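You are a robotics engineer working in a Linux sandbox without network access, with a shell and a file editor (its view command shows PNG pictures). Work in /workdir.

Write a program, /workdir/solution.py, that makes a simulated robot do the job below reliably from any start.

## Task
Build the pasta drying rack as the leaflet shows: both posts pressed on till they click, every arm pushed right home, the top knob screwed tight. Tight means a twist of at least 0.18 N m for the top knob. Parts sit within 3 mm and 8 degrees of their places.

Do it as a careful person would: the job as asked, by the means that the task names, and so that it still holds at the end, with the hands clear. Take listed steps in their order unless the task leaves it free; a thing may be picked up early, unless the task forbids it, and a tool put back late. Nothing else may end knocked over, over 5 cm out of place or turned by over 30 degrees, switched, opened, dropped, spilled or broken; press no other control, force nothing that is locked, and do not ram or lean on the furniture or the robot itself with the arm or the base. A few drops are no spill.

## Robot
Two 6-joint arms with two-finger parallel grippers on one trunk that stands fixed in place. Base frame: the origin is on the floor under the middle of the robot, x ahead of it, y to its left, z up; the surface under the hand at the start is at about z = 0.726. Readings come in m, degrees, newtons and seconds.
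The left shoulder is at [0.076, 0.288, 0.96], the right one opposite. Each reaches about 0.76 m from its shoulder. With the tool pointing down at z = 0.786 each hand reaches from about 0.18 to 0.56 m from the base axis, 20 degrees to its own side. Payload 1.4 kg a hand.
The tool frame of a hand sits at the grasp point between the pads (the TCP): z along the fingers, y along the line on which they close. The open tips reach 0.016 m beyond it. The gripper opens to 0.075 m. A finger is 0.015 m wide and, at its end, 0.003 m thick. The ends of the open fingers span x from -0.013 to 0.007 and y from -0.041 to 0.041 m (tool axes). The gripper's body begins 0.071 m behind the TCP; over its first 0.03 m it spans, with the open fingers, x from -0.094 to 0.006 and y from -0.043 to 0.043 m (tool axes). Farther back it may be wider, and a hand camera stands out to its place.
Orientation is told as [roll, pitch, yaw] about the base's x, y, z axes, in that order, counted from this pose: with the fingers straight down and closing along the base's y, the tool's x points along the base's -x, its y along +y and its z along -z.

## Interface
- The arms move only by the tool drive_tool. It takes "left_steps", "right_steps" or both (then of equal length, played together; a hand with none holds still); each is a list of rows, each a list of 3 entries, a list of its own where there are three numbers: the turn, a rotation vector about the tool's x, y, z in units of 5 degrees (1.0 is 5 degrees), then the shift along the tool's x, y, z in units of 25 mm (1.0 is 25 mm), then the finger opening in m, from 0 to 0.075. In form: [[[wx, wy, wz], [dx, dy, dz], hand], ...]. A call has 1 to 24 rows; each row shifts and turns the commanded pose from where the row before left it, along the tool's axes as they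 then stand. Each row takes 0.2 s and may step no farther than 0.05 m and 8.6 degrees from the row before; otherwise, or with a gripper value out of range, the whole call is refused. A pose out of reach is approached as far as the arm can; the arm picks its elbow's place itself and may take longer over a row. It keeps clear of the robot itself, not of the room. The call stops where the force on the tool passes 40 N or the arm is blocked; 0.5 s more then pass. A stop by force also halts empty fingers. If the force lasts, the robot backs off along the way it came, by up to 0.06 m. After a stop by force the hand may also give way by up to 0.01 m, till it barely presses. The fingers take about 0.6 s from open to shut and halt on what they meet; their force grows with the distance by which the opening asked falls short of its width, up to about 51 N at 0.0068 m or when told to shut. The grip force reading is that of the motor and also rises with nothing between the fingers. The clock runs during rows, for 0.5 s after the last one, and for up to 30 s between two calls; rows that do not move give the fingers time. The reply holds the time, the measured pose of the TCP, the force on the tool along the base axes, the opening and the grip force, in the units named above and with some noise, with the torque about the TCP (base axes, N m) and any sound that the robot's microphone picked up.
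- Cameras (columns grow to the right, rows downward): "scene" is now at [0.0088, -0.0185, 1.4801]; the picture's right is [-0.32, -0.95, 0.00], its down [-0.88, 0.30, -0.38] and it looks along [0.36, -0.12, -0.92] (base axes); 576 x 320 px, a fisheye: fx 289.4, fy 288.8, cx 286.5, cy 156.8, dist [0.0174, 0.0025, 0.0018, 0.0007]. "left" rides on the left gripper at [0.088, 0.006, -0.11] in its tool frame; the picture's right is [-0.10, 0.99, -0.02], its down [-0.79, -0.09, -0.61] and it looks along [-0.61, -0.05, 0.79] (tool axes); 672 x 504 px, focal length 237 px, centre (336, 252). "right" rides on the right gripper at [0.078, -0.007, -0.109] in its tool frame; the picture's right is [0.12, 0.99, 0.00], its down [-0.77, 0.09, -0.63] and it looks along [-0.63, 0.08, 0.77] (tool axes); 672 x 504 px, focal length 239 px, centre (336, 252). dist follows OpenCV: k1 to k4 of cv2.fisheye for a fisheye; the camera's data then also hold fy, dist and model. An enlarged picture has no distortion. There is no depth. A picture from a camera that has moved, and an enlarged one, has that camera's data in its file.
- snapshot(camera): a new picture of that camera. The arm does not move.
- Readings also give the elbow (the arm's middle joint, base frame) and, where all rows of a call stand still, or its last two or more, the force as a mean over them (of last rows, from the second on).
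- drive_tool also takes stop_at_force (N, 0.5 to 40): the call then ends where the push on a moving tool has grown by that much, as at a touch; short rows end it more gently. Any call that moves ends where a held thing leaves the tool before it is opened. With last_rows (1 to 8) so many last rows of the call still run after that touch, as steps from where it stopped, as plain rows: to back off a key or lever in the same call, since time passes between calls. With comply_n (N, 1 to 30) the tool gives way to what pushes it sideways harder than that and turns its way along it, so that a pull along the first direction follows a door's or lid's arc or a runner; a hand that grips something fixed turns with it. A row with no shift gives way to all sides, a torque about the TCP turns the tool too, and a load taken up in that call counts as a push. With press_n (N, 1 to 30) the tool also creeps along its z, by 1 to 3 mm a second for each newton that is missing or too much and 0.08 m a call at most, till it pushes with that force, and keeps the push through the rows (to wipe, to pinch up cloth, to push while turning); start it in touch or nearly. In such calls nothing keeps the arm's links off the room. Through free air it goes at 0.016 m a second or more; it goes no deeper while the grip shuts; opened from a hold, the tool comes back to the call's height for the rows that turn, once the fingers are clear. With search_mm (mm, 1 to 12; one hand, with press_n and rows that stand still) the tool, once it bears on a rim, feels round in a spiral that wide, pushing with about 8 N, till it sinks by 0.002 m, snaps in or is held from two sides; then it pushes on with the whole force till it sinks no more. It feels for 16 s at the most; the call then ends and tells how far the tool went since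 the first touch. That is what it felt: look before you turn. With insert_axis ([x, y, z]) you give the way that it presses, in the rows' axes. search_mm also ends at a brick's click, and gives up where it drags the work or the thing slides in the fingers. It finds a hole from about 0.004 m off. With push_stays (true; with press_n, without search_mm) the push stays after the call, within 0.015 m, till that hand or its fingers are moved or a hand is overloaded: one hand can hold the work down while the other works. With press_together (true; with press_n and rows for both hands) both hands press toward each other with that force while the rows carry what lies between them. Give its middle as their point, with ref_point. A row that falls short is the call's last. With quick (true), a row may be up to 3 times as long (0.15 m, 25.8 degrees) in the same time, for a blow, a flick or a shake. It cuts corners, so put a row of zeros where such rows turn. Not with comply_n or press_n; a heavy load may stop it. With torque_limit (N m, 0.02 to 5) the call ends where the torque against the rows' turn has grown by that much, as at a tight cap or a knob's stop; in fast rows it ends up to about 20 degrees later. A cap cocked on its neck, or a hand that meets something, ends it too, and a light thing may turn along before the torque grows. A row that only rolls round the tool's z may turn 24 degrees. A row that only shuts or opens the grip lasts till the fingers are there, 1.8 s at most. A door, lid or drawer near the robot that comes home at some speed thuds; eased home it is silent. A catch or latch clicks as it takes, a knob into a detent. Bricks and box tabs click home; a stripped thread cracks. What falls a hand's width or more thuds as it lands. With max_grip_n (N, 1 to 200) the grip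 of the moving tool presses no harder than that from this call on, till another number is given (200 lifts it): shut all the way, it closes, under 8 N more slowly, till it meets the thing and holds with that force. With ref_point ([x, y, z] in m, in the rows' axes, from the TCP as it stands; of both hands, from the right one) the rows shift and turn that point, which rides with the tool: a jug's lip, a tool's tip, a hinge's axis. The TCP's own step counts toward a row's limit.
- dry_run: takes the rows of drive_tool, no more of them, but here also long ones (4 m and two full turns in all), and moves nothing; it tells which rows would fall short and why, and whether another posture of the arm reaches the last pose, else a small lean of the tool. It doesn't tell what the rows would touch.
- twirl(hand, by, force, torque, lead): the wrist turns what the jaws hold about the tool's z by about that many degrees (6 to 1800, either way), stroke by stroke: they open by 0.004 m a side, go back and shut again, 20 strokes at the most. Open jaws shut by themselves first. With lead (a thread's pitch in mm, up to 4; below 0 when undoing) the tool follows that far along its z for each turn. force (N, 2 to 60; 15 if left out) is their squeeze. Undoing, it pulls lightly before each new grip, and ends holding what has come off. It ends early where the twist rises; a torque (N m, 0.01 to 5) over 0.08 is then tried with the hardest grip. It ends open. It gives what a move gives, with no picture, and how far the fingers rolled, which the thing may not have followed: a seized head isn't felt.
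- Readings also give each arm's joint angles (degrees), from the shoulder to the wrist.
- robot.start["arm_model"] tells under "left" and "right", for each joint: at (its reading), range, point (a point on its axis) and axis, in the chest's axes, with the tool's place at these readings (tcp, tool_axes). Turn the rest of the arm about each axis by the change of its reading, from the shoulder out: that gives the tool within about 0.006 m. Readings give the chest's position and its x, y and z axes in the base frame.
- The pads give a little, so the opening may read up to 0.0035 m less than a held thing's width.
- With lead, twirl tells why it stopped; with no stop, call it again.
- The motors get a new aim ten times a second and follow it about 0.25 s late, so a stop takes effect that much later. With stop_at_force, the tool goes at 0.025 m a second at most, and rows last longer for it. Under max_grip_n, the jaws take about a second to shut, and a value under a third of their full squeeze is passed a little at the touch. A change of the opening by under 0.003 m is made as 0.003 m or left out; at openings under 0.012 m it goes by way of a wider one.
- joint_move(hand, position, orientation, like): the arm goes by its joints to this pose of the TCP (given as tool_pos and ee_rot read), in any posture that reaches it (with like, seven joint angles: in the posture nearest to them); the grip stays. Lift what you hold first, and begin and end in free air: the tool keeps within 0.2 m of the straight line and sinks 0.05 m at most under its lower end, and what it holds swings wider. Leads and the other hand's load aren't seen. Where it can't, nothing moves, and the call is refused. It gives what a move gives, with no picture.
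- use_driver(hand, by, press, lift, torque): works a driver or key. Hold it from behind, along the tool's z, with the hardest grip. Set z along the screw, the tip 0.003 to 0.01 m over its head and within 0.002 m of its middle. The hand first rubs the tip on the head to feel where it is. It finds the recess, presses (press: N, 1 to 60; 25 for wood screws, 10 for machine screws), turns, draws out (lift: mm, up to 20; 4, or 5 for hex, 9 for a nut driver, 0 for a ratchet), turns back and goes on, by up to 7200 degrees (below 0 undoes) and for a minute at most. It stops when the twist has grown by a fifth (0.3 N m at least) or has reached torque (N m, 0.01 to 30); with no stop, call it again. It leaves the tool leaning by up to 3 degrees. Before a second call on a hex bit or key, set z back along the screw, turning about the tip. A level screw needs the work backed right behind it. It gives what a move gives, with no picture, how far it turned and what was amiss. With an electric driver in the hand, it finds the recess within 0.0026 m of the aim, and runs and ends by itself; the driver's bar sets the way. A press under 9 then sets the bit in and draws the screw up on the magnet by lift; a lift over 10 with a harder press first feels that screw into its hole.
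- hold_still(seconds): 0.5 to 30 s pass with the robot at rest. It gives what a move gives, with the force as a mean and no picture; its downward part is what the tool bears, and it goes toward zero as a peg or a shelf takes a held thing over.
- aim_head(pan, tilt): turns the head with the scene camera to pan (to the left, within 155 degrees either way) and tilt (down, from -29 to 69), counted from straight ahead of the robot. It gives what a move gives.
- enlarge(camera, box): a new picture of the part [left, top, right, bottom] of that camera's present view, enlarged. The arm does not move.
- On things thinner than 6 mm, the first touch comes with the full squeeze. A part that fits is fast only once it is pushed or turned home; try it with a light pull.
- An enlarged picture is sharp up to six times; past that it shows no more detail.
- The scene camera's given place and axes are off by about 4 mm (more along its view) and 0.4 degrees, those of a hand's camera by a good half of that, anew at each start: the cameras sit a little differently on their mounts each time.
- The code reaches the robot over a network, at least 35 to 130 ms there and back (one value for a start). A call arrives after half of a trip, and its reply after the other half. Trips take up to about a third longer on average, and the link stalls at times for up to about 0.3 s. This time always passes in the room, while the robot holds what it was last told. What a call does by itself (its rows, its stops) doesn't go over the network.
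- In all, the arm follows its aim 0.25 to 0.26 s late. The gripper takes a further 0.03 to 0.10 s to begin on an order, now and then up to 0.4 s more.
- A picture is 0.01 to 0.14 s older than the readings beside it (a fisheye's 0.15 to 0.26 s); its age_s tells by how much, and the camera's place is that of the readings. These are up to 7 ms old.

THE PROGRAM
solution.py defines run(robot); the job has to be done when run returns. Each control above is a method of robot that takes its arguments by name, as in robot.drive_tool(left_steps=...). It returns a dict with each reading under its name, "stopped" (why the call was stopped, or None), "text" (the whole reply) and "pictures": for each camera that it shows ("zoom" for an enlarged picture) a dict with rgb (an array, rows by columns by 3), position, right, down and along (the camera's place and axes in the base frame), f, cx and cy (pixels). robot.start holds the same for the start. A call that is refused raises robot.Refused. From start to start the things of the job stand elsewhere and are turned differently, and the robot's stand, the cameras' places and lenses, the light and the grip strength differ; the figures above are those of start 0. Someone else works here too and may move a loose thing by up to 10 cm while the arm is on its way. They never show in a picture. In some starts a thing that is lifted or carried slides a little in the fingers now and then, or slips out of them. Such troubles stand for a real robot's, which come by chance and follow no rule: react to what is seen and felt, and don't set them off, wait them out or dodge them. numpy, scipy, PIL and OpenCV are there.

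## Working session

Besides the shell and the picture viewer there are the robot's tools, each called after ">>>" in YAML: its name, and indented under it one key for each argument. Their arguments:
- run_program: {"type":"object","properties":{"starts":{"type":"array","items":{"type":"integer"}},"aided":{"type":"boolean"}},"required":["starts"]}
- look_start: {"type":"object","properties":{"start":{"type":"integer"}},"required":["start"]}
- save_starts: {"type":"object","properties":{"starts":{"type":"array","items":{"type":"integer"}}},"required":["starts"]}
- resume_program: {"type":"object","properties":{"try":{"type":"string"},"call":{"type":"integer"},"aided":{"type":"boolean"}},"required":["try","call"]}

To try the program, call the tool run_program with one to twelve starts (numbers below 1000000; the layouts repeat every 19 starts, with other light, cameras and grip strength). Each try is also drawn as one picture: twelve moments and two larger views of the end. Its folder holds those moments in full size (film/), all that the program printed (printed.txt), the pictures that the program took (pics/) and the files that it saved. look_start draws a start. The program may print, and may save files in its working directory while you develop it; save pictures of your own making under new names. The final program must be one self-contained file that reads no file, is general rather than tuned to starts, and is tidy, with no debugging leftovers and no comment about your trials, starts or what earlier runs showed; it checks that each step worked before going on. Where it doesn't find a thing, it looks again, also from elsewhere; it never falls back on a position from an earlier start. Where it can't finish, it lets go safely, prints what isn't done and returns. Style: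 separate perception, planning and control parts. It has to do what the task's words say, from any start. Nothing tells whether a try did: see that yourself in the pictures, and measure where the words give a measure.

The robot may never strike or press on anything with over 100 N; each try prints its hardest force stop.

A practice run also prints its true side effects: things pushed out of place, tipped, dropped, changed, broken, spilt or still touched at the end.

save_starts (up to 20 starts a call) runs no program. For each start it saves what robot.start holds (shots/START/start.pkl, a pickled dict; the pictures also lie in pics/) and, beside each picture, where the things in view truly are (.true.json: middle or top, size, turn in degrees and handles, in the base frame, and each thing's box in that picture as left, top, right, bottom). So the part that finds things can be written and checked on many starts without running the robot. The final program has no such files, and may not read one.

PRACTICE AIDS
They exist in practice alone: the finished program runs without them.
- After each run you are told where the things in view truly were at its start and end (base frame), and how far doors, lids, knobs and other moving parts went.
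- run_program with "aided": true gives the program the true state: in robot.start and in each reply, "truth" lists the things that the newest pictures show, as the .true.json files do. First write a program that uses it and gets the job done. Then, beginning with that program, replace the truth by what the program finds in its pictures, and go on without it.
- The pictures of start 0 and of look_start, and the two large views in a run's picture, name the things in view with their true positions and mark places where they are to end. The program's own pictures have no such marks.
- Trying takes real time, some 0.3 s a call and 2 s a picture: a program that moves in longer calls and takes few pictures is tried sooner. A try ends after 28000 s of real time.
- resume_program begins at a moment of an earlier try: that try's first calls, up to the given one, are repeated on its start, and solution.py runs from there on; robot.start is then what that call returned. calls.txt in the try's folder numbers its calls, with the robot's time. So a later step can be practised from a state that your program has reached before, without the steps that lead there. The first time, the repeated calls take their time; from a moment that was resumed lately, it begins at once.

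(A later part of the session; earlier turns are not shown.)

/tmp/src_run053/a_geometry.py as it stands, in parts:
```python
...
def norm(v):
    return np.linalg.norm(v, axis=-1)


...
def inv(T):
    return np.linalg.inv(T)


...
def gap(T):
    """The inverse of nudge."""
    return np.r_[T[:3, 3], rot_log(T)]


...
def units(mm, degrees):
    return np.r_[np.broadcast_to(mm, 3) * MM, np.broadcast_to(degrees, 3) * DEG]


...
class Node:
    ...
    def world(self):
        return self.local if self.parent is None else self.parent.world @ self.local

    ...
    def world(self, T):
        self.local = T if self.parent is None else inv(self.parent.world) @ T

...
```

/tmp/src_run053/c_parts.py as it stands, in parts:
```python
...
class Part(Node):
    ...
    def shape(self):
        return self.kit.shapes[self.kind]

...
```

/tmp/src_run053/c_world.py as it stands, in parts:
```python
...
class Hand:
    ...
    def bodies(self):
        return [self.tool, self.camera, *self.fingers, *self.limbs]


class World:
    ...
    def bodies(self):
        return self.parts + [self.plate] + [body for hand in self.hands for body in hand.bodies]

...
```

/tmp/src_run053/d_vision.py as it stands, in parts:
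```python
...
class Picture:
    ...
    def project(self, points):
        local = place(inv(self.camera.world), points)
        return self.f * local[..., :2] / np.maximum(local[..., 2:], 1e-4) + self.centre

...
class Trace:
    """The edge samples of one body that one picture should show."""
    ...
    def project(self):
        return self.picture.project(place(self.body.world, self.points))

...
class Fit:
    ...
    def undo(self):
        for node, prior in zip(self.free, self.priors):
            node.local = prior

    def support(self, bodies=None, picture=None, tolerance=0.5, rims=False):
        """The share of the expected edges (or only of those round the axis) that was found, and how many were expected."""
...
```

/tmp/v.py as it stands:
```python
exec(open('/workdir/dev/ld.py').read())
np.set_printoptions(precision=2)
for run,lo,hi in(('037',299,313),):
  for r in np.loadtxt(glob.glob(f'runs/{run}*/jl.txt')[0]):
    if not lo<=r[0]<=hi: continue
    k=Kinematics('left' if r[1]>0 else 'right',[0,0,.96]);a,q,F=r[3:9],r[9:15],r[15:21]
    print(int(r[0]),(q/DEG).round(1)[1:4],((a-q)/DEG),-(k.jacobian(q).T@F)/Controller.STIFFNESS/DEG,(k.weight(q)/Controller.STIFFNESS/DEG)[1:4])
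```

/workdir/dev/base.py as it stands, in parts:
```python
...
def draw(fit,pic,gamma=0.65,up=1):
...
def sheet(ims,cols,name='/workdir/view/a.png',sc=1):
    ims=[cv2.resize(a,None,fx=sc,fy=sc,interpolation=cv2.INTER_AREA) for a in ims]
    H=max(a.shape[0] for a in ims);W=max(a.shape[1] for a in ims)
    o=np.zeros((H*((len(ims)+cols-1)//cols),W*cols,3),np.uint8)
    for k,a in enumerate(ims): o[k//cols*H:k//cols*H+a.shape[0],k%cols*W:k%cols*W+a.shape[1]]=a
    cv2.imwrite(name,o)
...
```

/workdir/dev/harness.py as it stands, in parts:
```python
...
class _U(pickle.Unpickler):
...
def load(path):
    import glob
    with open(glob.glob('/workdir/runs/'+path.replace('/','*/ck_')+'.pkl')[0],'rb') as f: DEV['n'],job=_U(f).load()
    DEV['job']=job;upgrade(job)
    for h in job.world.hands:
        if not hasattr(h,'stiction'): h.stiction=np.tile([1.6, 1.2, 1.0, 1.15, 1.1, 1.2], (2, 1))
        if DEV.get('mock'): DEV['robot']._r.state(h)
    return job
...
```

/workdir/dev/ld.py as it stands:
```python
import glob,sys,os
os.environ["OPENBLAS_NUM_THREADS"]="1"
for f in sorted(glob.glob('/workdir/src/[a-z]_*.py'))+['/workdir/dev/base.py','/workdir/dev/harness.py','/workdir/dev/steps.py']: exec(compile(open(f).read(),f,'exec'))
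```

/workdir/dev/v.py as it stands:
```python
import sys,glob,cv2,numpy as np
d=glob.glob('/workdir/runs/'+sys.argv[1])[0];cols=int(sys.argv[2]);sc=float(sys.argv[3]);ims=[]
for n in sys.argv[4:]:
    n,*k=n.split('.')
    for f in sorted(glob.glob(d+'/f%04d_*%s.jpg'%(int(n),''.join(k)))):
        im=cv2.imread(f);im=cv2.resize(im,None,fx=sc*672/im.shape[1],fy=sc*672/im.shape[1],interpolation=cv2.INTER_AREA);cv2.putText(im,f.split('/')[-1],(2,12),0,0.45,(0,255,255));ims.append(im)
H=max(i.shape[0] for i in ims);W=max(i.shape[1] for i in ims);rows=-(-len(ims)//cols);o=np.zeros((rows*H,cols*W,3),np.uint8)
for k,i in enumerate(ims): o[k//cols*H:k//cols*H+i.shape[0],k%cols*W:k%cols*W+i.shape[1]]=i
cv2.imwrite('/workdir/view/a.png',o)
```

View /workdir/view/a.png

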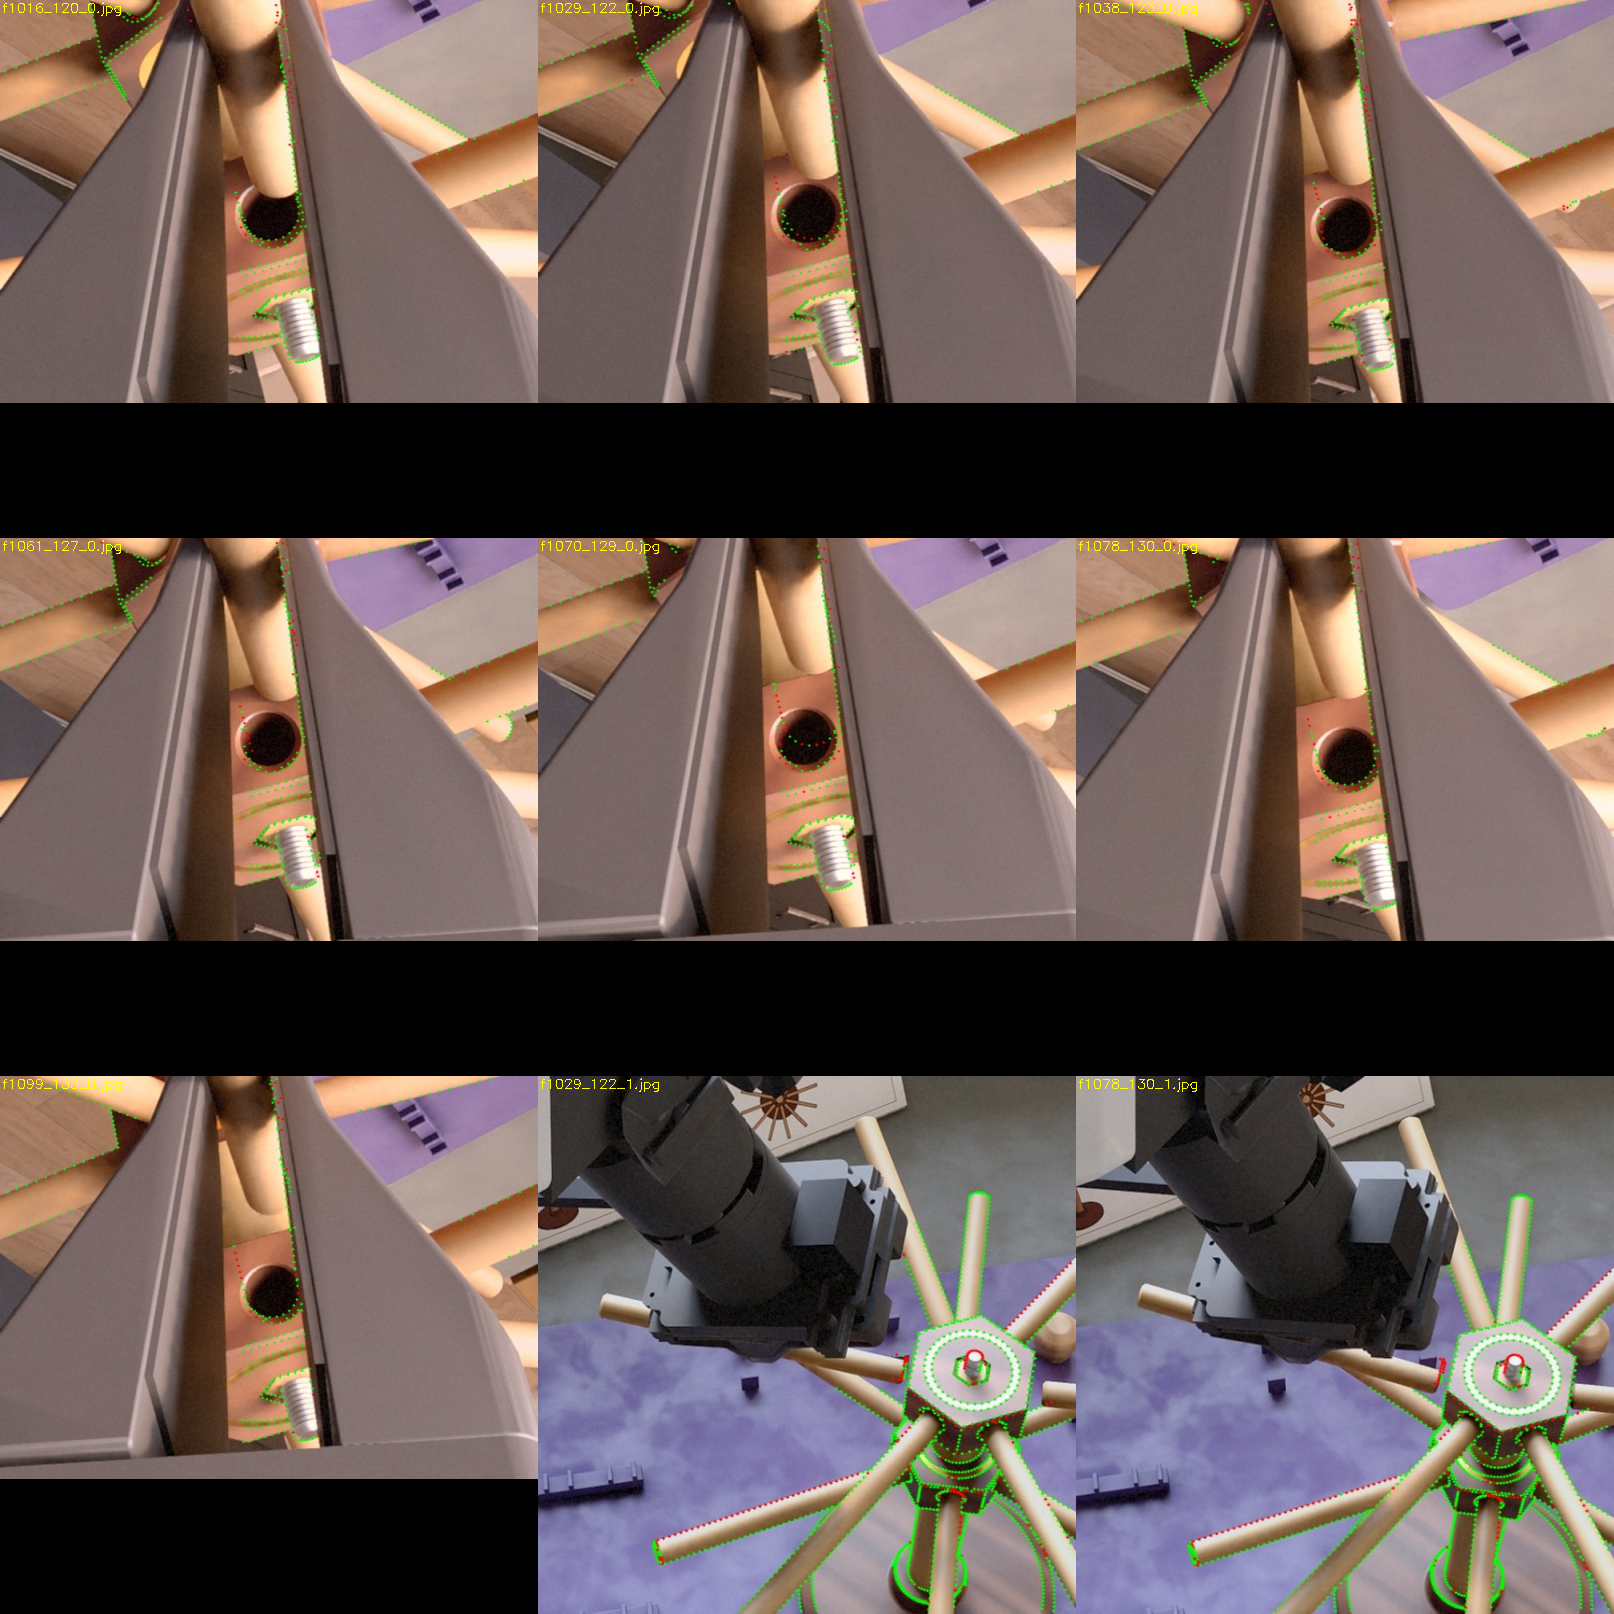

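```bash
cd /workdir && sed -n 60,234p src/e_survey.py; cat dev/ed.py; cat dev/base.py | head -40; cat dev/steps.py | head -40
```

```text
    def board(self):
        """The pose of the middle of the board's far edge and the scale that its width tells, or None."""
        for level in (0.42, 0.6, 0.28):
            mask = cv2.morphologyEx(np.uint8((self.purple > level) & (self.grid[..., 0] > 0.2)), cv2.MORPH_OPEN, np.ones((3, 3)))
            count, labels, stats, _ = cv2.connectedComponentsWithStats(mask)
            if count > 1 and stats[1:, 4].max() * self.STEP ** 2 > 0.05:
                points = self.grid[labels == 1 + stats[1:, 4].argmax()]
                centre, size, angle = cv2.minAreaRect(np.float32(points[:, :2]))
                angle, scale = wrap(angle * DEG + (size[0] > size[1]) * np.pi / 2, np.pi), max(size) / (2 * Kit.BOARD[1] * MM)
                if 0.87 < scale < 1.17:
                    return shift(*centre, points[0, 2]) @ turn(2, angle) @ shift(min(size) / 2 * X), scale
        return None

    def lifted(self, point, z):
        """The point at height z that looks as if it lay at this point of the plane."""
        return self.eye + (point - self.eye) * (z - self.eye[2]) / (point[2] - self.eye[2])

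    def at(self, image, points):
        """The values of a map where these points appear."""
        flat = self.eye + (points - self.eye) * (self.grid[0, 0, 2] - self.eye[2]) / (points - self.eye)[:, 2:]
        cells = np.clip(np.round((flat - self.grid[0, 0])[:, :2] / self.STEP), 0, np.array(image.shape) - 1)
        return image[tuple(cells.astype(int).T)]


def best_fit(pictures, part, guesses, unsure, blockers, capture=True, favour=0, also=()):
    """Fits a part from each guessed pose and leaves it where most edges agree, the first by favour. Returns their share.

    also names other nodes that may give during each fit, with their covariances.
    """
    results = []
    for guess in guesses:
        part.world = guess
        near = [p for p in pictures if p.shows(p.project(part.corners)).any()]
        fit = Fit(near, [part], {**dict(also), part: unsure(part)}, blockers).run(capture)
        bare = sum(Trace(p, part, [part]).seen for p in near)
        results.append((fit.certainty(part, 0.35) * min(1, 2 * sum(t.seen for t in fit.traces) / (bare + 1)), part.local))
        fit.undo()
    share, part.local = max(results, key=lambda result: result[0] + favour * (result is results[0]))
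    return share


def spun(T, count=4):
    """A six-sided part's pose turned about its own axis to all that look different."""
    return [T @ turn(2, k * np.pi / 3 / count) for k in range(count)]


def loose_spread(part):
    """How far a loose part may lie from a first guess: it may rest on the board's edge or on a rail."""
    tilt = {"foot": 0.3, "arm": 0.5, "long post": 1.0}.get(part.kind, 5.0)
    along = (0, 0, 8 * (part.shape.pale and abs(part.world[2, 2]) < 0.5))
    return part.level_spread(3, 0.25 * tilt, tilt, 8) + spread(along, (0, 0, 10))


class Survey:
    """Finds loose things in pictures: colour suggests places, and a part's edges have to confirm them."""

    ENOUGH, SURE = 0.6, 0.76

    def __init__(self, world, pictures):
        self.world, self.pictures, self.kit = world, pictures, world.kit
        self.view = PlanView(pictures, world.top + 12 * MM)
        self.pale = cv2.morphologyEx(self.view.warm, cv2.MORPH_TOPHAT, np.ones((31, 31))).clip(0, 0.7)

    def _standing(self, seed, height, yaws, flipped=None):
        """Poses of an upright part that shows the seed at this height of its own."""
        ground = self.world.ground(self.view.lifted(seed, self.world.top + height * MM))
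        at = self.view.lifted(seed, ground + height * self.kit.mm)
        over = np.eye(4) if flipped is None else shift(flipped * self.kit.mm * Z) @ turn(0, np.pi)
        return [shift(at[0], at[1], ground) @ turn(2, yaw * DEG) @ over for yaw in yaws]

    def _lying(self, seed, height, middles, headings):
        """Poses of a lying part that shows the seed so far along its axis; across the board's edge it slants."""
        poses = []
        for middle, way in itertools.product(middles, headings):
            back, front = (self.world.ground(seed + k * (20 + middle) * MM * turn(2, way)[:3, 0]) for k in (-1, 1))
            rests = {(self.world.ground(seed), 0), ((back + front) / 2, np.arctan2(front - back, 2 * middle * MM))}
            for ground, slant in rests:
                at = self.view.lifted(seed, ground + height * self.kit.mm)
                poses.append(shift(at) @ turn(2, way) @ turn(1, np.pi / 2 - slant) @ shift(-middle * self.kit.mm * Z))
        return poses

    def _rods(self, seed, way, notched):
        """Poses of an arm that shows as a bar at the seed: in the rails' notches, or else on whatever lies under it."""
        world, mm = self.world, self.kit.mm
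        a, b = ends = [seed + k * 70 * mm * turn(2, way)[:3, 0] for k in (-1, 1)]
        for _ in range(2):
            a, b = map(self.view.lifted, ends, [world.top + 14 * mm] * 2 if notched else world.bed(a, b, 5.5 * mm))
        return [frame(b - a, -Z, (a + b) / 2) @ shift(-middle * mm * Z) for middle in (70, 52, 88)]

    def _seeds(self, kind):
        """Places that look like this kind of part, each with poses to try there; usual poses come first."""
        view, mm, all_round = self.view, self.kit.mm, np.arange(0, 360, 24) * DEG
        if kind == "arm":
            bars = view.bars(self.pale, 140 * mm, 10 * mm, 0.12)
            return [(at, self._rods(at, way, self.world.notched(at, way))) for at, way in bars]
        if kind == "long post":
            return [(at, self._lying(at, 13, (80, 62, 98), [way, way + np.pi]))
                    for at, way in view.bars(self.pale, 128 * mm, 26 * mm, 0.15, np.arange(0, 180, 6) * DEG)]
        if kind in ("foot", "hub"):
            around = wreath((55 if kind == "foot" else 15) * mm, 0, 0, 12)[:, :3]
            holes = [at for at in view.holes(11 * mm) if np.mean(view.at(view.purple, at + around) < 0.5) > 0.8]
            usual = [(at, self._standing(at, Kit.HEIGHT[kind], (0, 20, 40))) for at in holes]
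            rare = [(at, self._standing(at, 24.3, (0, 20, 40), 24.3)
                     + self._lying(view.lifted(at, at[2] + 26 * mm), 26.25, [14], all_round)) for at in holes]
            return usual + rare * (kind == "hub")
        blobs = view.spots(self.pale, 15 * mm, 0.1)
        if kind == "short post":
            return [(at, self._standing(at, 22, (0, 30)) + self._lying(at, 13, (20, 36), all_round)) for at in blobs]
        return ([(at, self._standing(at, 15, [0])) for at in blobs]
                + [(at, self._standing(at, 15, [0], 27.7) + self._lying(at, 15, [15], all_round[::2])) for at in blobs])

    def _taken(self, points, others):
        """The share of these points at which a known part accounts for what is seen."""
        far = np.array([self.view.lifted(point, self.world.top - 20 * MM) for point in points])
        covers = [p.shape.hides(place(inv(p.world), self.view.eye), place(inv(p.world), far), 2 * MM) for p in others]
        return np.mean(np.any(covers, 0))

    def _filled(self, part):
        """How well the inside of a part's outline has the colour of its wood. An arm has to stand out from both its sides."""
        view = self.view
        if part.kind == "arm":
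            flank = 10 * MM * unit(np.cross(part.world[:3, 2], part.middle - view.eye))
            middle, left, right = (view.at(self.pale, part.balls[:, :3] + k * flank) for k in (0, -1, 1))
            return min(1.0, np.mean(middle - np.maximum(left, right) > 0.1) / 0.45)
        inside = np.r_[part.balls[:, :3], (0.3 * part.middle + 0.7 * part.corners)[::4]]
        wood = view.at(self.pale, inside) > 0.15 if part.shape.pale else view.at(view.purple, inside) < 0.5
        return min(1.0, wood.mean() / (0.7 if part.shape.pale else 0.92))

    def find(self, kind, count, unsure=loose_spread):
        """Up to so many parts of a kind that the world doesn't know of yet, the surest first."""
        found, blockers = {}, self.world.bodies()
        for at, guesses in self._seeds(kind):
            sure = [part for part in found if found[part] > self.SURE]
            if len(sure) >= count:
                break
            part = Part(kind, self.kit, guesses[0])
            claim = part.balls[::4, :3] if kind == "arm" else [at]
            if not self.world.plausible(at) or self._taken(claim, self.world.parts + sure) > 0.4:
                continue
            share = best_fit(self.pictures, part, guesses, unsure, blockers)
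            for _ in range(2 * (share > self.ENOUGH / 2)):
                share = best_fit(self.pictures, part, spun(part.world, 1 if kind in ("arm", "knob") else 4), unsure, blockers)
            doubts = sum(other.kind == kind and norm(other.middle - part.middle) < 15 * MM for other in self.world.mirages)
            share *= self._filled(part) * 0.85 ** doubts
            rivals = [other for other in found if self._taken(claim, [other]) > 0.4]
            if share > max([self.ENOUGH] + [found[other] for other in rivals]):
                found = {**{other: found[other] for other in found if other not in rivals}, part: share}
                part.share = share
        return sorted(found, key=found.get, reverse=True)[:count]

    def gauge(self):
        """The kit's scale at which the foot stands on the board, or None if the foot isn't seen."""
        eye = self.view.eye
        sight = lambda part: spread((0, 0, 25), 0, inv(part.world) @ frame(eye - part.middle, X, part.middle))
        for foot in self.find("foot", 1, lambda part: loose_spread(part) + sight(part)):
            return self.kit.mm / MM * (eye[2] - self.world.top) / (eye[2] - foot.world[2, 3])

    def leaflet(self):
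        """The pose of the middle of the leaflet's lower edge, or None."""
        view, board = self.view, self.world.board.world
        behind = place(inv(board), view.grid)[..., 0] - Kit.BOARD[0] * self.kit.mm
        edges = cv2.Canny(np.uint8(np.clip(128 + 100 * view.light, 0, 255)), 20, 40) * (behind > 0.012) * (behind < 0.35)
        edges = cv2.dilate(edges, np.ones((3, 1)))
        lines = cv2.HoughLinesP(edges, 1, DEG / 4, 80, minLineLength=80, maxLineGap=3)
        poses, steps, window = [], np.arange(-0.4, 0.4, view.STEP), np.ones(int(Leaflet.WIDTH / view.STEP))
        for u0, v0, u1, v1 in [] if lines is None else lines[:, 0]:
            a, b = view.grid[v0, u0], view.grid[v1, u1]
            line, way = (a + b) / 2 + np.outer(steps, unit(b - a)), wrap(heading(b - a) - np.pi / 2, np.pi)
            cover = np.convolve(view.at(edges, line) > 0, window / len(window), "same")
            if cover.max() > 0.8 and abs(way - heading(board[:3, 0])) < 45 * DEG:
                poses.append(shift(view.lifted(line[cover > cover.max() - 0.01].mean(0), self.world.table)) @ turn(2, way))
        return min(poses, key=lambda T: (T[:3, 3] - board[:3, 3]) @ board[:3, 0], default=None)


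def edit(path,*pairs):
    s=open(path).read()
    for a,b in zip(pairs[::2],pairs[1::2]):
        assert s.count(a)>=1,('missing',a)
        s=s.replace(a,b)
    open(path,'w').write(s)
def cut(path,a,b,new):
    s=open(path).read();i=s.index(a);j=s.index(b,i+1) if b else len(s)
    open(path,'w').write(s[:i]+new+s[j:])
import time, pickle, os
np.set_printoptions(precision=3,suppress=True,linewidth=170)
def TP(p,e=(0,0,0)): return read_pose({'a_ee_rot':e,'a_tool_pos':p},'a')
def rpy_of(T): return Rotation.from_matrix(T[:3,:3]@np.diag([-1.,1,-1])).as_euler('xyz',degrees=True)
def proj(c,P):
    P=np.atleast_2d(P)-c['position'];x,y,z=P@c['right'],P@c['down'],P@c['along']
    if c.get('model')=='fisheye':
        r=np.hypot(x,y);th=np.arctan2(r,z);k=c['dist'];td=th*(1+k[0]*th**2+k[1]*th**4+k[2]*th**6+k[3]*th**8)
        return np.c_[c['cx']+c['f']*td*x/r,c['cy']+c['fy']*td*y/r]
    return np.c_[c['cx']+c['f']*x/z,c['cy']+c['f']*y/z]
def campose(c): return pose(Rotation.from_matrix(np.c_[c['right'],c['down'],c['along']]).as_matrix(),c['position'])
def draw(fit,pic,gamma=0.65,up=1):
    im=(255*(pic.rgb[:,:,::-1]/255.)**gamma).astype(np.uint8).copy()
    if up!=1: im=cv2.resize(im,None,fx=up,fy=up,interpolation=cv2.INTER_CUBIC)
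    for t in fit.traces:
        if t.picture is pic:
            tr=t.match(np.hypot(0.5*t.per_mm,2.0))[1] if hasattr(t,'values') else np.ones(len(t))
            for p,w in zip(t.project(),tr):
                cv2.circle(im,tuple(int(round(x*8)) for x in np.clip((p+0.5)*up-0.5,-5000,5000)),7,(0,255,0) if w>0.25 else (0,0,255),-1,cv2.LINE_AA,3)
    return im
def sheet(ims,cols,name='/workdir/view/a.png',sc=1):
    ims=[cv2.resize(a,None,fx=sc,fy=sc,interpolation=cv2.INTER_AREA) for a in ims]
    H=max(a.shape[0] for a in ims);W=max(a.shape[1] for a in ims)
    o=np.zeros((H*((len(ims)+cols-1)//cols),W*cols,3),np.uint8)
    for k,a in enumerate(ims): o[k//cols*H:k//cols*H+a.shape[0],k%cols*W:k%cols*W+a.shape[1]]=a
    cv2.imwrite(name,o)
def truth(s):
    import json
    th={}
    for c in ['scene','left','right']:
        for t in json.load(open(f'/workdir/shots/{s%19}/pics/000_{c}.true.json'))['things']: th[(t['name'],tuple(t['centre']))]=t
    return list(th.values())
def loadpic(path):
    import json
    c={k:(np.array(v) if isinstance(v,list) else v) for k,v in json.load(open(path+'.json')).items()}
    c['rgb']=cv2.imread(path+'.png')[:,:,::-1].copy();return c
def zoom(run,n):
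    "the picture that call n of a run took"
    import glob
    d=glob.glob('/workdir/runs/'+run)[0]
def st(h):
    say(h.name[0],'p',(h.tool.world[:3,3]/MM).round(1),'F',h.force,'w %.1f'%(h.width/MM),'q',(h.joints/DEG).round())
def sup(fit,*groups): return ' '.join('/'.join('%.2f(%d)'%fit.support(g,p) for p in fit.pictures) for g in groups)
def radii(job):
    r=job.link.robot.snapshot(camera='scene');t=r.get('truth') or []
    t=t['things'] if isinstance(t,dict) else t
    up=[x for x in t if x['centre'][2]>0.86]
    hubs=[np.array(x['centre']) for x in up if 'hub' in x['name']]
    if hubs: log('truth',hubs[0],*['%.1f/%.0f'%(1e3*norm((x['centre']-hubs[0])[:2]),1e3*(x['centre'][2]-hubs[0][2])) for x in up if 'arm' in x['name']])
Mate.aside=np.zeros(3)
def upgrade(job):
    job.world.__dict__.setdefault("mirages",[])
    w=job.world
    for h in w.hands: h.__dict__.setdefault('flex',np.zeros(6));h.__dict__.setdefault('mate',None);h.tool.shape=Hand(h.name,job.link.start).tool.shape;h.fingers[0].shape=finger_shape(1);h.fingers[1].shape=finger_shape(-1)
    w.kit.resize(w.kit.mm/MM)
    for p in w.parts:
        p.__dict__.setdefault('clicked',False)
        if not hasattr(p,'home'):
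            p.seat,p.home=None,False
            if isinstance(p.parent,Part): p.seat=min(w.kit.seats(p.kind,p.parent.kind),key=lambda S:norm(gap(inv(S)@p.local)));p.home=True
    if not hasattr(job,'skills'): job.skills=Skills(w,job.eyes,job.planner,job.control);job.site=None
    job.planner.__dict__.setdefault('failed',[]);job.skills.__dict__.setdefault('latest',[])
def retry(job,f,n=4):
    for k in range(n):
        try:
            if k: job.recover(k==1)
            return f()
        except Trouble as t: say('trouble:',t)
    raise SystemExit
```

```bash
cd /workdir && cat > dev/q2.py <<'EOF'
exec(open('dev/ld.py').read())
old=Trace.strength
def new(self, before, after, inside):
    step = np.square(after - before).sum(-1)
    value = 0.6 * step / (step + 0.035 ** 2) + 0.4 * step / (step + 0.2 ** 2)
    if self.body.shape.pale:
        light=inside[...,0]
        value = value * np.clip(np.minimum((inside[..., 1] - 0.02 + 0.35*(light-5).clip(0)) / 0.15,(light-3.75)/0.4), 0.15, 1)
    return value
rows=[]
for run in sys.argv[2:]:
    d='runs/'+run
    ns=[int(l.split()[0][1:]) for l in open(d+'/dev.txt') if l.split()[1:2]==['look']]
    for n in ns:
        f=sorted(glob.glob(d+'/k%04d_*'%n))[-1]
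        fit,w=_U(open(f,'rb')).load(); part=fit.bodies[-1]
        if part.kind!='arm': continue
        hub=[p for p in w.rack if p.kind=='hub'][-1]
        res=[]
        for s in (old,new):
            Trace.strength=s
            if s is new: fit.undo(); fit.run()
            res.append(([fit.support([part],p) for p in fit.pictures],fit.support([part],fit.pictures[0],rims=True),fit.support(w.rack)[0],inv(hub.world)@part.world))
        dd=gap(inv(res[0][3])@res[1][3])/units(1,1)
        rows.append((run,n,res[0][:3],res[1][:3],dd))
pickle.dump(rows,open('/tmp/q2_%s.pkl'%sys.argv[1],'wb'))
EOF
(time python dev/q2.py a 053_start232 053_start246 053_start230 053_start233) 2>&1 | tail -4 & python dev/q2.py b 053_start228 053_start244 053_start237 053_start235 053_start241; wait
cat > dev/q3.py <<'EOF'
import pickle,numpy as np
np.set_printoptions(precision=2,suppress=True,linewidth=200)
rows=sum((pickle.load(open('/tmp/q2_%s.pkl'%k,'rb')) for k in 'ab'),[])
for run in sorted({r[0] for r in rows}):
    R=[r for r in rows if r[0]==run]
    print(run,len(R),*[np.array([np.mean([r[k][0][0][0] for r in R]),np.mean([r[k][0][1][0] for r in R]),np.mean([r[k][1][0] for r in R]),np.mean([r[k][2] for r in R]),sum(any(s<0.5 and c>25 for s,c in r[k][0]) for r in R)]) for k in (2,3)])
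for r in rows:
    if np.linalg.norm(r[4][:3])>1: print(r[0],r[1],np.ravel(r[2][0]),np.array(r[2][1]),np.ravel(r[3][0]),np.array(r[3][1]),r[4])
EOF
python dev/q3.py
```

```text
real	1m56.998s
user	1m52.975s
sys	0m2.053s
053_start228 48 [0.99 0.85 0.71 0.94 0.  ] [0.98 0.84 0.71 0.93 0.  ]
053_start230 55 [0.95 0.89 0.7  0.92 3.  ] [0.94 0.91 0.68 0.93 2.  ]
053_start232 74 [ 0.98  0.56  0.72  0.89 10.  ] [0.97 0.82 0.7  0.91 3.  ]
053_start233 45 [0.99 0.92 0.72 0.93 0.  ] [0.98 0.91 0.72 0.93 0.  ]
053_start235 52 [0.99 0.96 0.71 0.93 0.  ] [0.98 0.94 0.67 0.93 0.  ]
053_start237 46 [0.99 0.95 0.76 0.93 0.  ] [0.99 0.93 0.77 0.92 0.  ]
053_start241 50 [0.92 0.95 0.73 0.94 0.  ] [0.92 0.95 0.74 0.94 0.  ]
053_start244 54 [0.99 0.96 0.68 0.93 0.  ] [0.98 0.93 0.64 0.93 0.  ]
053_start246 77 [0.85 0.65 0.63 0.9  2.  ] [0.86 0.81 0.55 0.92 0.  ]
053_start232 373 [ 0.89 40.95  0.46 18.66] [ 0.99 10.5 ] [ 0.89 41.01  0.72 18.39] [ 0.99 10.51] [-0.25  0.01  1.14 -0.12  0.03 -0.03]
053_start232 390 [ 0.99 49.71  0.58 68.14] [ 0.97 12.72] [ 0.99 49.72  0.92 68.11] [ 0.96 12.74] [ 1.11  0.18 -0.02 -0.27 -0.54  0.12]
053_start232 548 [ 0.99 33.77  0.53 22.72] [ 0.98 11.  ] [ 0.99 32.79  0.76 22.55] [ 0.98 11.  ] [-0.24 -0.    1.14 -0.1  -0.1   0.05]
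053_start232 740 [ 1.   42.98  0.48 20.25] [ 1.   10.98] [ 1.   42.99  0.84 19.61] [ 1.   10.99] [-0.39  0.02  1.06  0.02  0.06 -0.05]
053_start232 749 [ 0.98 34.9   0.47 19.31] [ 1.  10.9] [ 0.98 34.9   0.81 19.47] [ 1.  10.9] [-0.39 -0.02  1.08 -0.07  0.09 -0.08]
053_start232 841 [ 1.   33.    0.47 29.06] [ 1. 10.] [ 1.   33.    0.75 29.34] [ 1. 10.] [-0.31  0.03  1.02 -0.09  0.11 -0.06]
053_start232 845 [ 1.   33.    0.48 28.94] [ 1. 10.] [ 1.   33.    0.75 29.63] [ 1. 10.] [-0.33 -0.    1.22 -0.25 -0.06  0.15]
053_start232 880 [ 1.   33.    0.47 30.51] [ 1. 10.] [ 1.   33.    0.8  30.78] [ 1. 10.] [-0.36  0.04  1.23 -0.07 -0.01  0.12]
053_start232 884 [ 1.   33.    0.48 30.51] [ 1. 10.] [ 1.   33.    0.77 30.95] [ 1. 10.] [-0.37  0.    1.25 -0.2   0.01 -0.01]
053_start232 991 [ 1.   38.    0.57 59.46] [1. 9.] [ 1.   38.    0.92 60.48] [1. 9.] [-0.22 -0.06  1.19 -0.06  0.   -0.03]
053_start232 1013 [ 0.97 48.73  0.48 49.4 ] [0.97 7.84] [ 0.95 48.88  0.79 48.32] [0.9 8. ] [-0.99 -0.07  0.54 -0.01  0.51 -0.01]
053_start232 1175 [ 1.   32.7   0.45  6.9 ] [1.   9.81] [ 1.   32.89  0.66  9.48] [1.   9.81] [-0.36 -0.13  1.18 -0.01  0.16  0.01]
053_start232 1350 [ 0.99 66.03  0.57 67.68] [0.99 9.1 ] [ 0.98 66.06  0.92 67.86] [0.94 9.12] [-0.87  0.03  0.56  0.02  0.33  0.02]
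053_start232 1369 [ 0.97 55.71  0.53 56.95] [0.8  8.28] [ 0.93 57.21  0.84 58.08] [0.71 9.83] [-0.98 -0.09  0.85 -0.06  0.45  0.02]
053_start246 246 [ 0.79 60.31  0.62 62.18] [ 0.66 11.  ] [ 0.9  51.36  0.95 58.59] [1. 8.] [ 2.39 -2.28  0.11 -1.42 -1.31 -0.16]
053_start246 275 [ 0.57 51.59  0.78 25.62] [0.94 9.95] [ 0.95 51.02  0.7  26.02] [0.99 9.7 ] [-0.3  -0.01  1.22  0.41  0.05 -0.11]
053_start246 286 [ 0.5  42.24  0.92 11.03] [0. 0.] [ 0.97 40.42  0.87 11.12] [0. 0.] [ 0.55  0.16  1.2   0.06 -0.43 -0.13]
053_start246 301 [ 0.5  42.17  0.93 12.98] [0. 0.] [ 1.   40.25  0.87 13.06] [0. 0.] [ 1.02  0.27  1.11  0.14 -0.6   0.01]
053_start246 869 [ 0.93 79.66  0.55 50.98] [ 0.71 14.29] [ 0.92 81.09  0.83 50.65] [ 0.82 14.47] [-0.35 -0.1   1.24  0.09  0.06  0.02]
053_start246 965 [ 0.89 33.21  0.58 18.58] [1.   2.93] [ 0.85 38.53  0.71 19.39] [0.85 6.93] [-1.49  0.22 -0.08  0.23  0.99 -0.09]
053_start246 1011 [ 0.89 31.91  0.71 18.27] [0.97 1.65] [ 0.82 31.34  0.79 17.54] [0.11 1.65] [ 1.35 -0.11  0.12 -0.13 -0.88  0.06]
053_start246 1016 [ 0.87 31.57  0.65 15.71] [1.   1.65] [ 0.77 33.41  0.59 15.8 ] [0.12 1.65] [ 2.38 -0.3   0.12  0.07 -1.5   0.09]
053_start246 1022 [ 0.92 27.2   0.57 18.04] [0.73 1.65] [ 0.8  32.38  0.71 16.67] [0.31 1.98] [ 3.03 -0.3   0.27 -0.28 -1.93  0.04]
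053_start246 1029 [ 0.88 31.83  0.55 17.11] [0.7  2.12] [ 0.79 32.32  0.56 16.46] [0.39 2.22] [ 1.    0.05  0.08  0.05 -0.64 -0.02]
053_start246 1047 [ 0.78 35.42  0.51 27.55] [0.45 5.05] [ 0.77 35.47  0.58 26.76] [0.46 5.45] [ 1.24 -0.51 -0.02  0.39 -0.61  0.18]
053_start246 1070 [ 0.83 34.47  0.64 15.45] [0.7  3.86] [ 0.8  35.25  0.6  15.68] [0.3  4.41] [ 0.66 -0.71  1.04  0.74 -0.59  0.1 ]
053_start246 1078 [ 0.91 29.76  0.35 17.3 ] [0.99 1.8 ] [ 0.79 31.83  0.4  17.3 ] [0.47 2.5 ] [ 2.57  0.12  0.15  0.06 -1.65  0.02]
053_start246 1085 [ 0.83 34.21  0.52 15.39] [0.63 1.8 ] [ 0.81 33.7   0.54 15.45] [0.43 2.69] [ 1.23  0.07 -0.04  0.   -0.71 -0.01]
053_start246 1099 [ 0.88 31.58  0.16  8.2 ] [0.95 1.65] [ 0.82 34.1   0.16  7.9 ] [0.45 2.5 ] [ 2.15  0.01  0.41  0.01 -1.32 -0.01]
053_start246 1187 [  0.97 105.2    0.64  68.19] [ 0.9 27.2] [  0.97 105.2    0.87  68.02] [ 0.89 27.2 ] [-0.12  0.11  1.08 -0.34 -0.16  0.05]
053_start230 304 [ 1.   46.88  0.98 51.08] [1. 8.] [ 0.99 46.87  0.98 51.01] [1. 8.] [-0.15  0.02  1.43 -0.03 -0.02 -0.01]
053_start230 678 [ 0.8  51.02  0.33 70.11] [ 0.5  11.83] [ 0.75 50.75  0.69 60.29] [ 0.26 11.58] [ 3.34 -0.35 -1.08  0.16 -1.12 -0.09]
053_start230 682 [ 0.67 50.49  0.66 60.98] [ 0.04 12.23] [ 0.76 50.57  0.69 58.37] [ 0.13 11.99] [ 0.92 -0.35  0.48  0.24 -0.35  0.02]
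053_start230 724 [ 1.   46.8   0.97 51.6 ] [1. 8.] [ 1.   46.74  0.97 51.45] [1. 8.] [-0.07  0.01  1.66 -0.08  0.19  0.13]
053_start233 228 [ 0.98 53.    0.79 26.95] [ 1. 12.] [ 0.98 53.    0.82 28.77] [ 1. 12.] [-0.46  0.09  1.36 -0.09 -0.07  0.07]
053_start233 323 [ 0.98 53.    0.87 27.45] [ 1. 12.] [ 0.98 53.    0.79 29.46] [ 1. 12.] [-0.44  0.1   1.29 -0.14 -0.11  0.07]
053_start233 328 [ 1.   53.    0.87 27.58] [ 1. 12.] [ 1.   53.    0.82 29.2 ] [ 1. 12.] [-0.49  0.23  1.33 -0.31 -0.2   0.2 ]
053_start233 423 [ 1.   44.    0.83 24.59] [ 1. 12.] [ 1.   44.    0.75 25.13] [ 1. 12.] [-0.33  0.06  1.16 -0.1  -0.05  0.01]
053_start233 427 [ 0.99 44.    0.78 23.56] [ 1. 12.] [ 0.99 44.    0.78 25.29] [ 1. 12.] [-0.38  0.08  1.3  -0.12 -0.04 -0.04]
053_start228 372 [ 1.   32.    0.84 37.68] [1. 6.] [ 1.   32.    0.88 38.13] [1. 6.] [-0.19 -0.03  1.03 -0.08 -0.03 -0.03]
053_start228 502 [ 0.99 31.82  0.84 24.91] [1.   6.43] [ 0.98 31.89  0.79 25.85] [1.   6.45] [-0.42 -0.03  1.24  0.15 -0.06 -0.04]
053_start228 732 [ 1.   34.18  0.85 48.32] [1. 6.] [ 1.   33.2   0.81 49.21] [1. 6.] [-0.18 -0.01  1.07 -0.05  0.13  0.01]
053_start237 463 [ 1.   60.79  0.91 49.8 ] [ 1.   10.79] [ 1.   60.78  0.88 50.43] [ 1.   10.78] [-0.17 -0.01  1.23 -0.   -0.09 -0.16]
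053_start237 468 [ 1.   61.93  0.91 48.61] [ 1.   10.93] [ 1.   60.93  0.86 49.07] [ 1.   10.93] [-0.15 -0.04  1.2  -0.02 -0.08 -0.36]
053_start237 768 [ 0.99 31.14  0.87 54.68] [1. 2.] [ 0.98 31.04  0.9  55.87] [1. 2.] [-0.03  0.01  1.13  0.01 -0.07  0.03]
053_start237 863 [ 0.98 31.08  0.9  42.12] [1.   1.82] [ 0.97 31.09  0.91 45.12] [1. 2.] [-0.09  0.02  1.98 -0.02 -0.12  0.12]
053_start241 818 [ 0.97 34.95  0.91 44.56] [ 0.91 10.  ] [ 0.96 33.96  0.93 54.25] [ 0.91 10.  ] [-0.5   0.    2.64 -0.12 -0.02  0.13]
```

```bash
cd /workdir && cat > dev/q4.py <<'EOF'
exec(open('dev/q2.py').read().split('rows=[]')[0])
ims=[]
for run,n in (('053_start233',228),('053_start232',845),('053_start241',818),('053_start237',863)):
    f=sorted(glob.glob('runs/'+run+'/k%04d_*'%n))[-1]
    fit,w=_U(open(f,'rb')).load(); part=fit.bodies[-1]
    for s in (old,new):
        Trace.strength=s
        fit.undo(); fit.run(); fit.traces=[t for t in fit.traces if t.body is part]
        for p in fit.pictures:
            im=draw(fit,p,up=3); c=(p.project(part.world[:3,3])*3).astype(int); r=190
            ims.append(cv2.getRectSubPix(im,(2*r,2*r),(float(c[0]),float(c[1]))))
sheet(ims,4)
EOF
python dev/q4.py
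```

```text
(no output)
```

View /workdir/view/a.png

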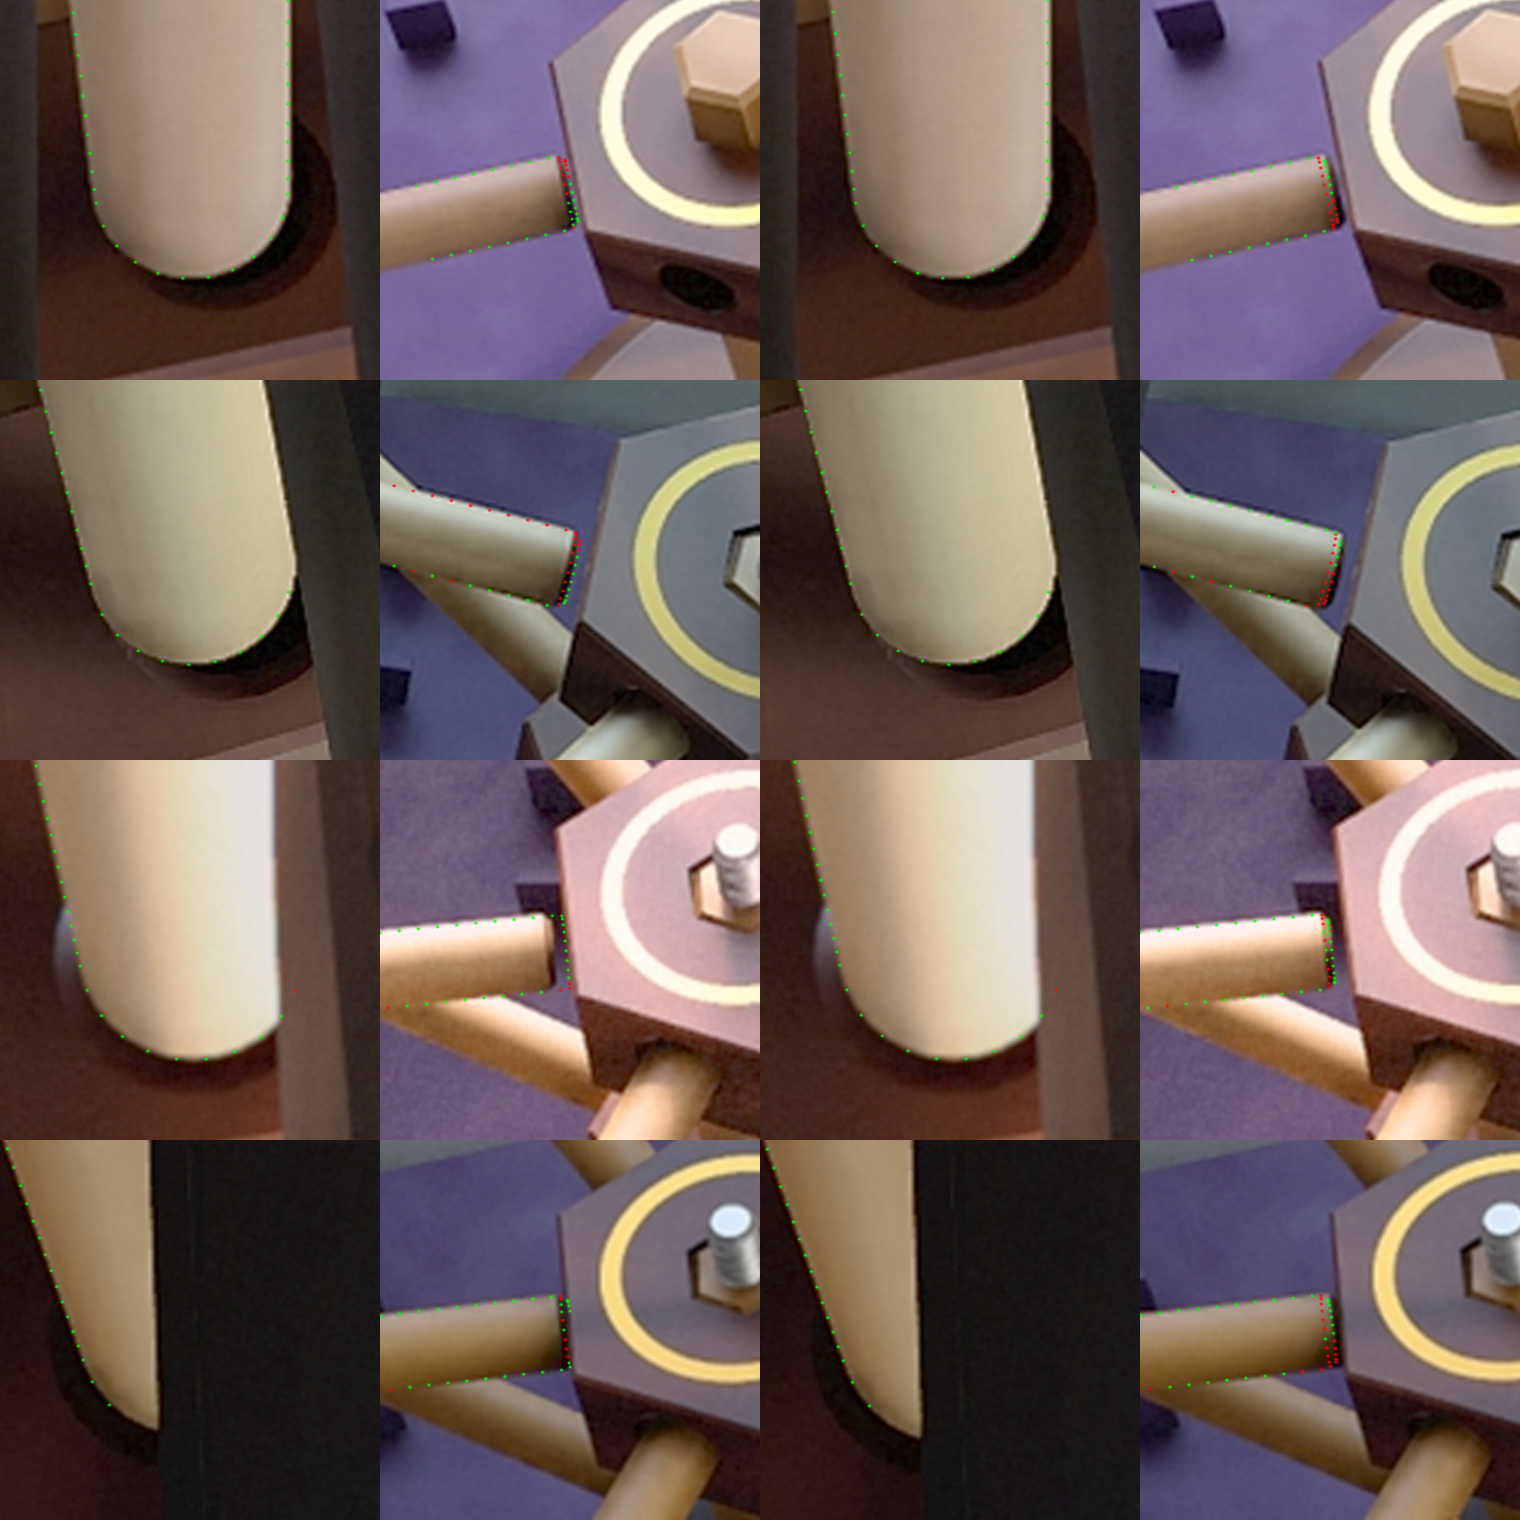

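```bash
cd /workdir && p(){ echo "== $1"; dev/lg 053_start$1 | awk -F'[# ]' "\$2>=$2 && \$2<=$3" | grep -v "find turn" | cut -c1-200; }; p 246 925 987; ls runs/053_start246/k09[3-9]*
```

```text
== 246
#926 hold arm right 1.5 101.1 tilt 225 29 [0.466 -0.409 0.749]
#929 locate arm 0.94(129) 0.94(210) 0.94 [-0.6 0.9 -0.4 -0.1 -0.7 -0.2]
#930 locate arm 0.94(130) 0.93(218) 0.94 [-4. -1.1 0.6 -0.4 -1.4 0.3]
#937 take arm (([-0.8, 1.7, 0.2, -0.4, -0.5, 0. ]), 0.0106) (([1.3, -1.7, -0.1, -0. , -0.2, 0.1]), 0.0102)
#939 in hand arm 0.88 [1.3 -0.3 -0.2 -0.1 0.4 -0.1]
#941 in hand arm 0.82 [2.3 -1.1 1. -0.5 -0.2 -0. ]
#946 in hand arm 0.77 [-4. 0.8 1.4 0.5 1.1 0.1]
#949 in hand arm 0.85 [-2.5 1.4 1.1 0.5 0.9 0.2]
#951 look 0.86(221)/0.89(1258) 0.77(33)/0.72(29) [-5.2 0.5 41.1 0.1 0.6 0.3] doubt 0.32 [353. -63. 752.1]
#959 look 0.91(245)/0.89(1161) 0.81(36)/0.69(19) [-0.2 1.2 18.9 -0.3 -0.1 -0.1] doubt 0.30 [353.2 -62.8 752.1]
#965 look 0.91(276)/0.89(1152) 0.89(33)/0.58(18) [-0.2 0.5 17.5 -0.5 -0.3 -0.3] doubt 0.27 [353.1 -62.9 752.1]
#966 creep [2.6 0.9 15.2 0.2 0. -0.1]
#967 creep [2.3 0.8 15.2 0.1 0.1 -0.1]
#968 creep [2.2 1.1 14.7 0.1 0.1 -0. ]
#969 lean 0.0 True [0.6 0.8 14.2 -0.1 -0.2 0.3] [-4.89 4.69 -3.44]
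#970 lean 0.75 True [-0.2 0.7 12.3 -0. -0.2 0.1] [-4.25 6.11 -2.86]
#971 lean 1.5 True [-1.5 0.8 7.6 0.3 0.2 -0.4] [-4.39 5.33 -2.34]
#972 lean 0 True [-0.9 -0.2 8.3 -0.2 0.1 -0.3] [2.37 -0.53 3.39]
#974 look 0.91(338)/0.88(1114) 0.77(35)/0.72(4) [-1. 0.7 14.8 -0.2 0.1 -0.4] doubt 0.50 [352.6 -68.9 752.1]
#975 lean 0.0 True [-1.2 1. 14.3 -0. -0.1 0.1] [-4.45 4.73 -2.6 ]
#976 lean 0.75 True [-1.9 0.2 12.5 0. 0. -0. ] [-3.66 5.41 -1.56]
#977 lean 1.5 True [-3.2 -0.5 7.7 -0. 0.4 -0.5] [-2.07 3.94 -0.22]
#978 lean 0 True [-2.9 -0.9 7.9 0. 0.3 -0.7] [1.18 0.26 3.08]
#980 look 0.92(335)/0.88(1115) 0.78(36)/0.71(3) [-2.9 1.7 13.5 -2.2 0.1 -0.5] doubt 0.53 [353.6 -73.9 752.1]
#983 look 0.93(216)/0.88(1179) 0.77(38)/0.68(17) [0.1 3.5 19.8 -2. -0.1 -0.2] doubt 0.36 [354.3 -73.6 752. ]
runs/053_start246/k0930_108_.pkl
runs/053_start246/k0951_109_.pkl
runs/053_start246/k0959_110_.pkl
runs/053_start246/k0965_111_.pkl
runs/053_start246/k0974_112_.pkl
runs/053_start246/k0980_113_.pkl
runs/053_start246/k0983_114_.pkl
runs/053_start246/k0988_115_.pkl
runs/053_start246/k0997_116_.pkl
```

```bash
cd /workdir && python dev/v.py 053_start246 3 0.8 951.0 959.0 965.0 974.0 951.1 965.1
```

```text
(no output)
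```

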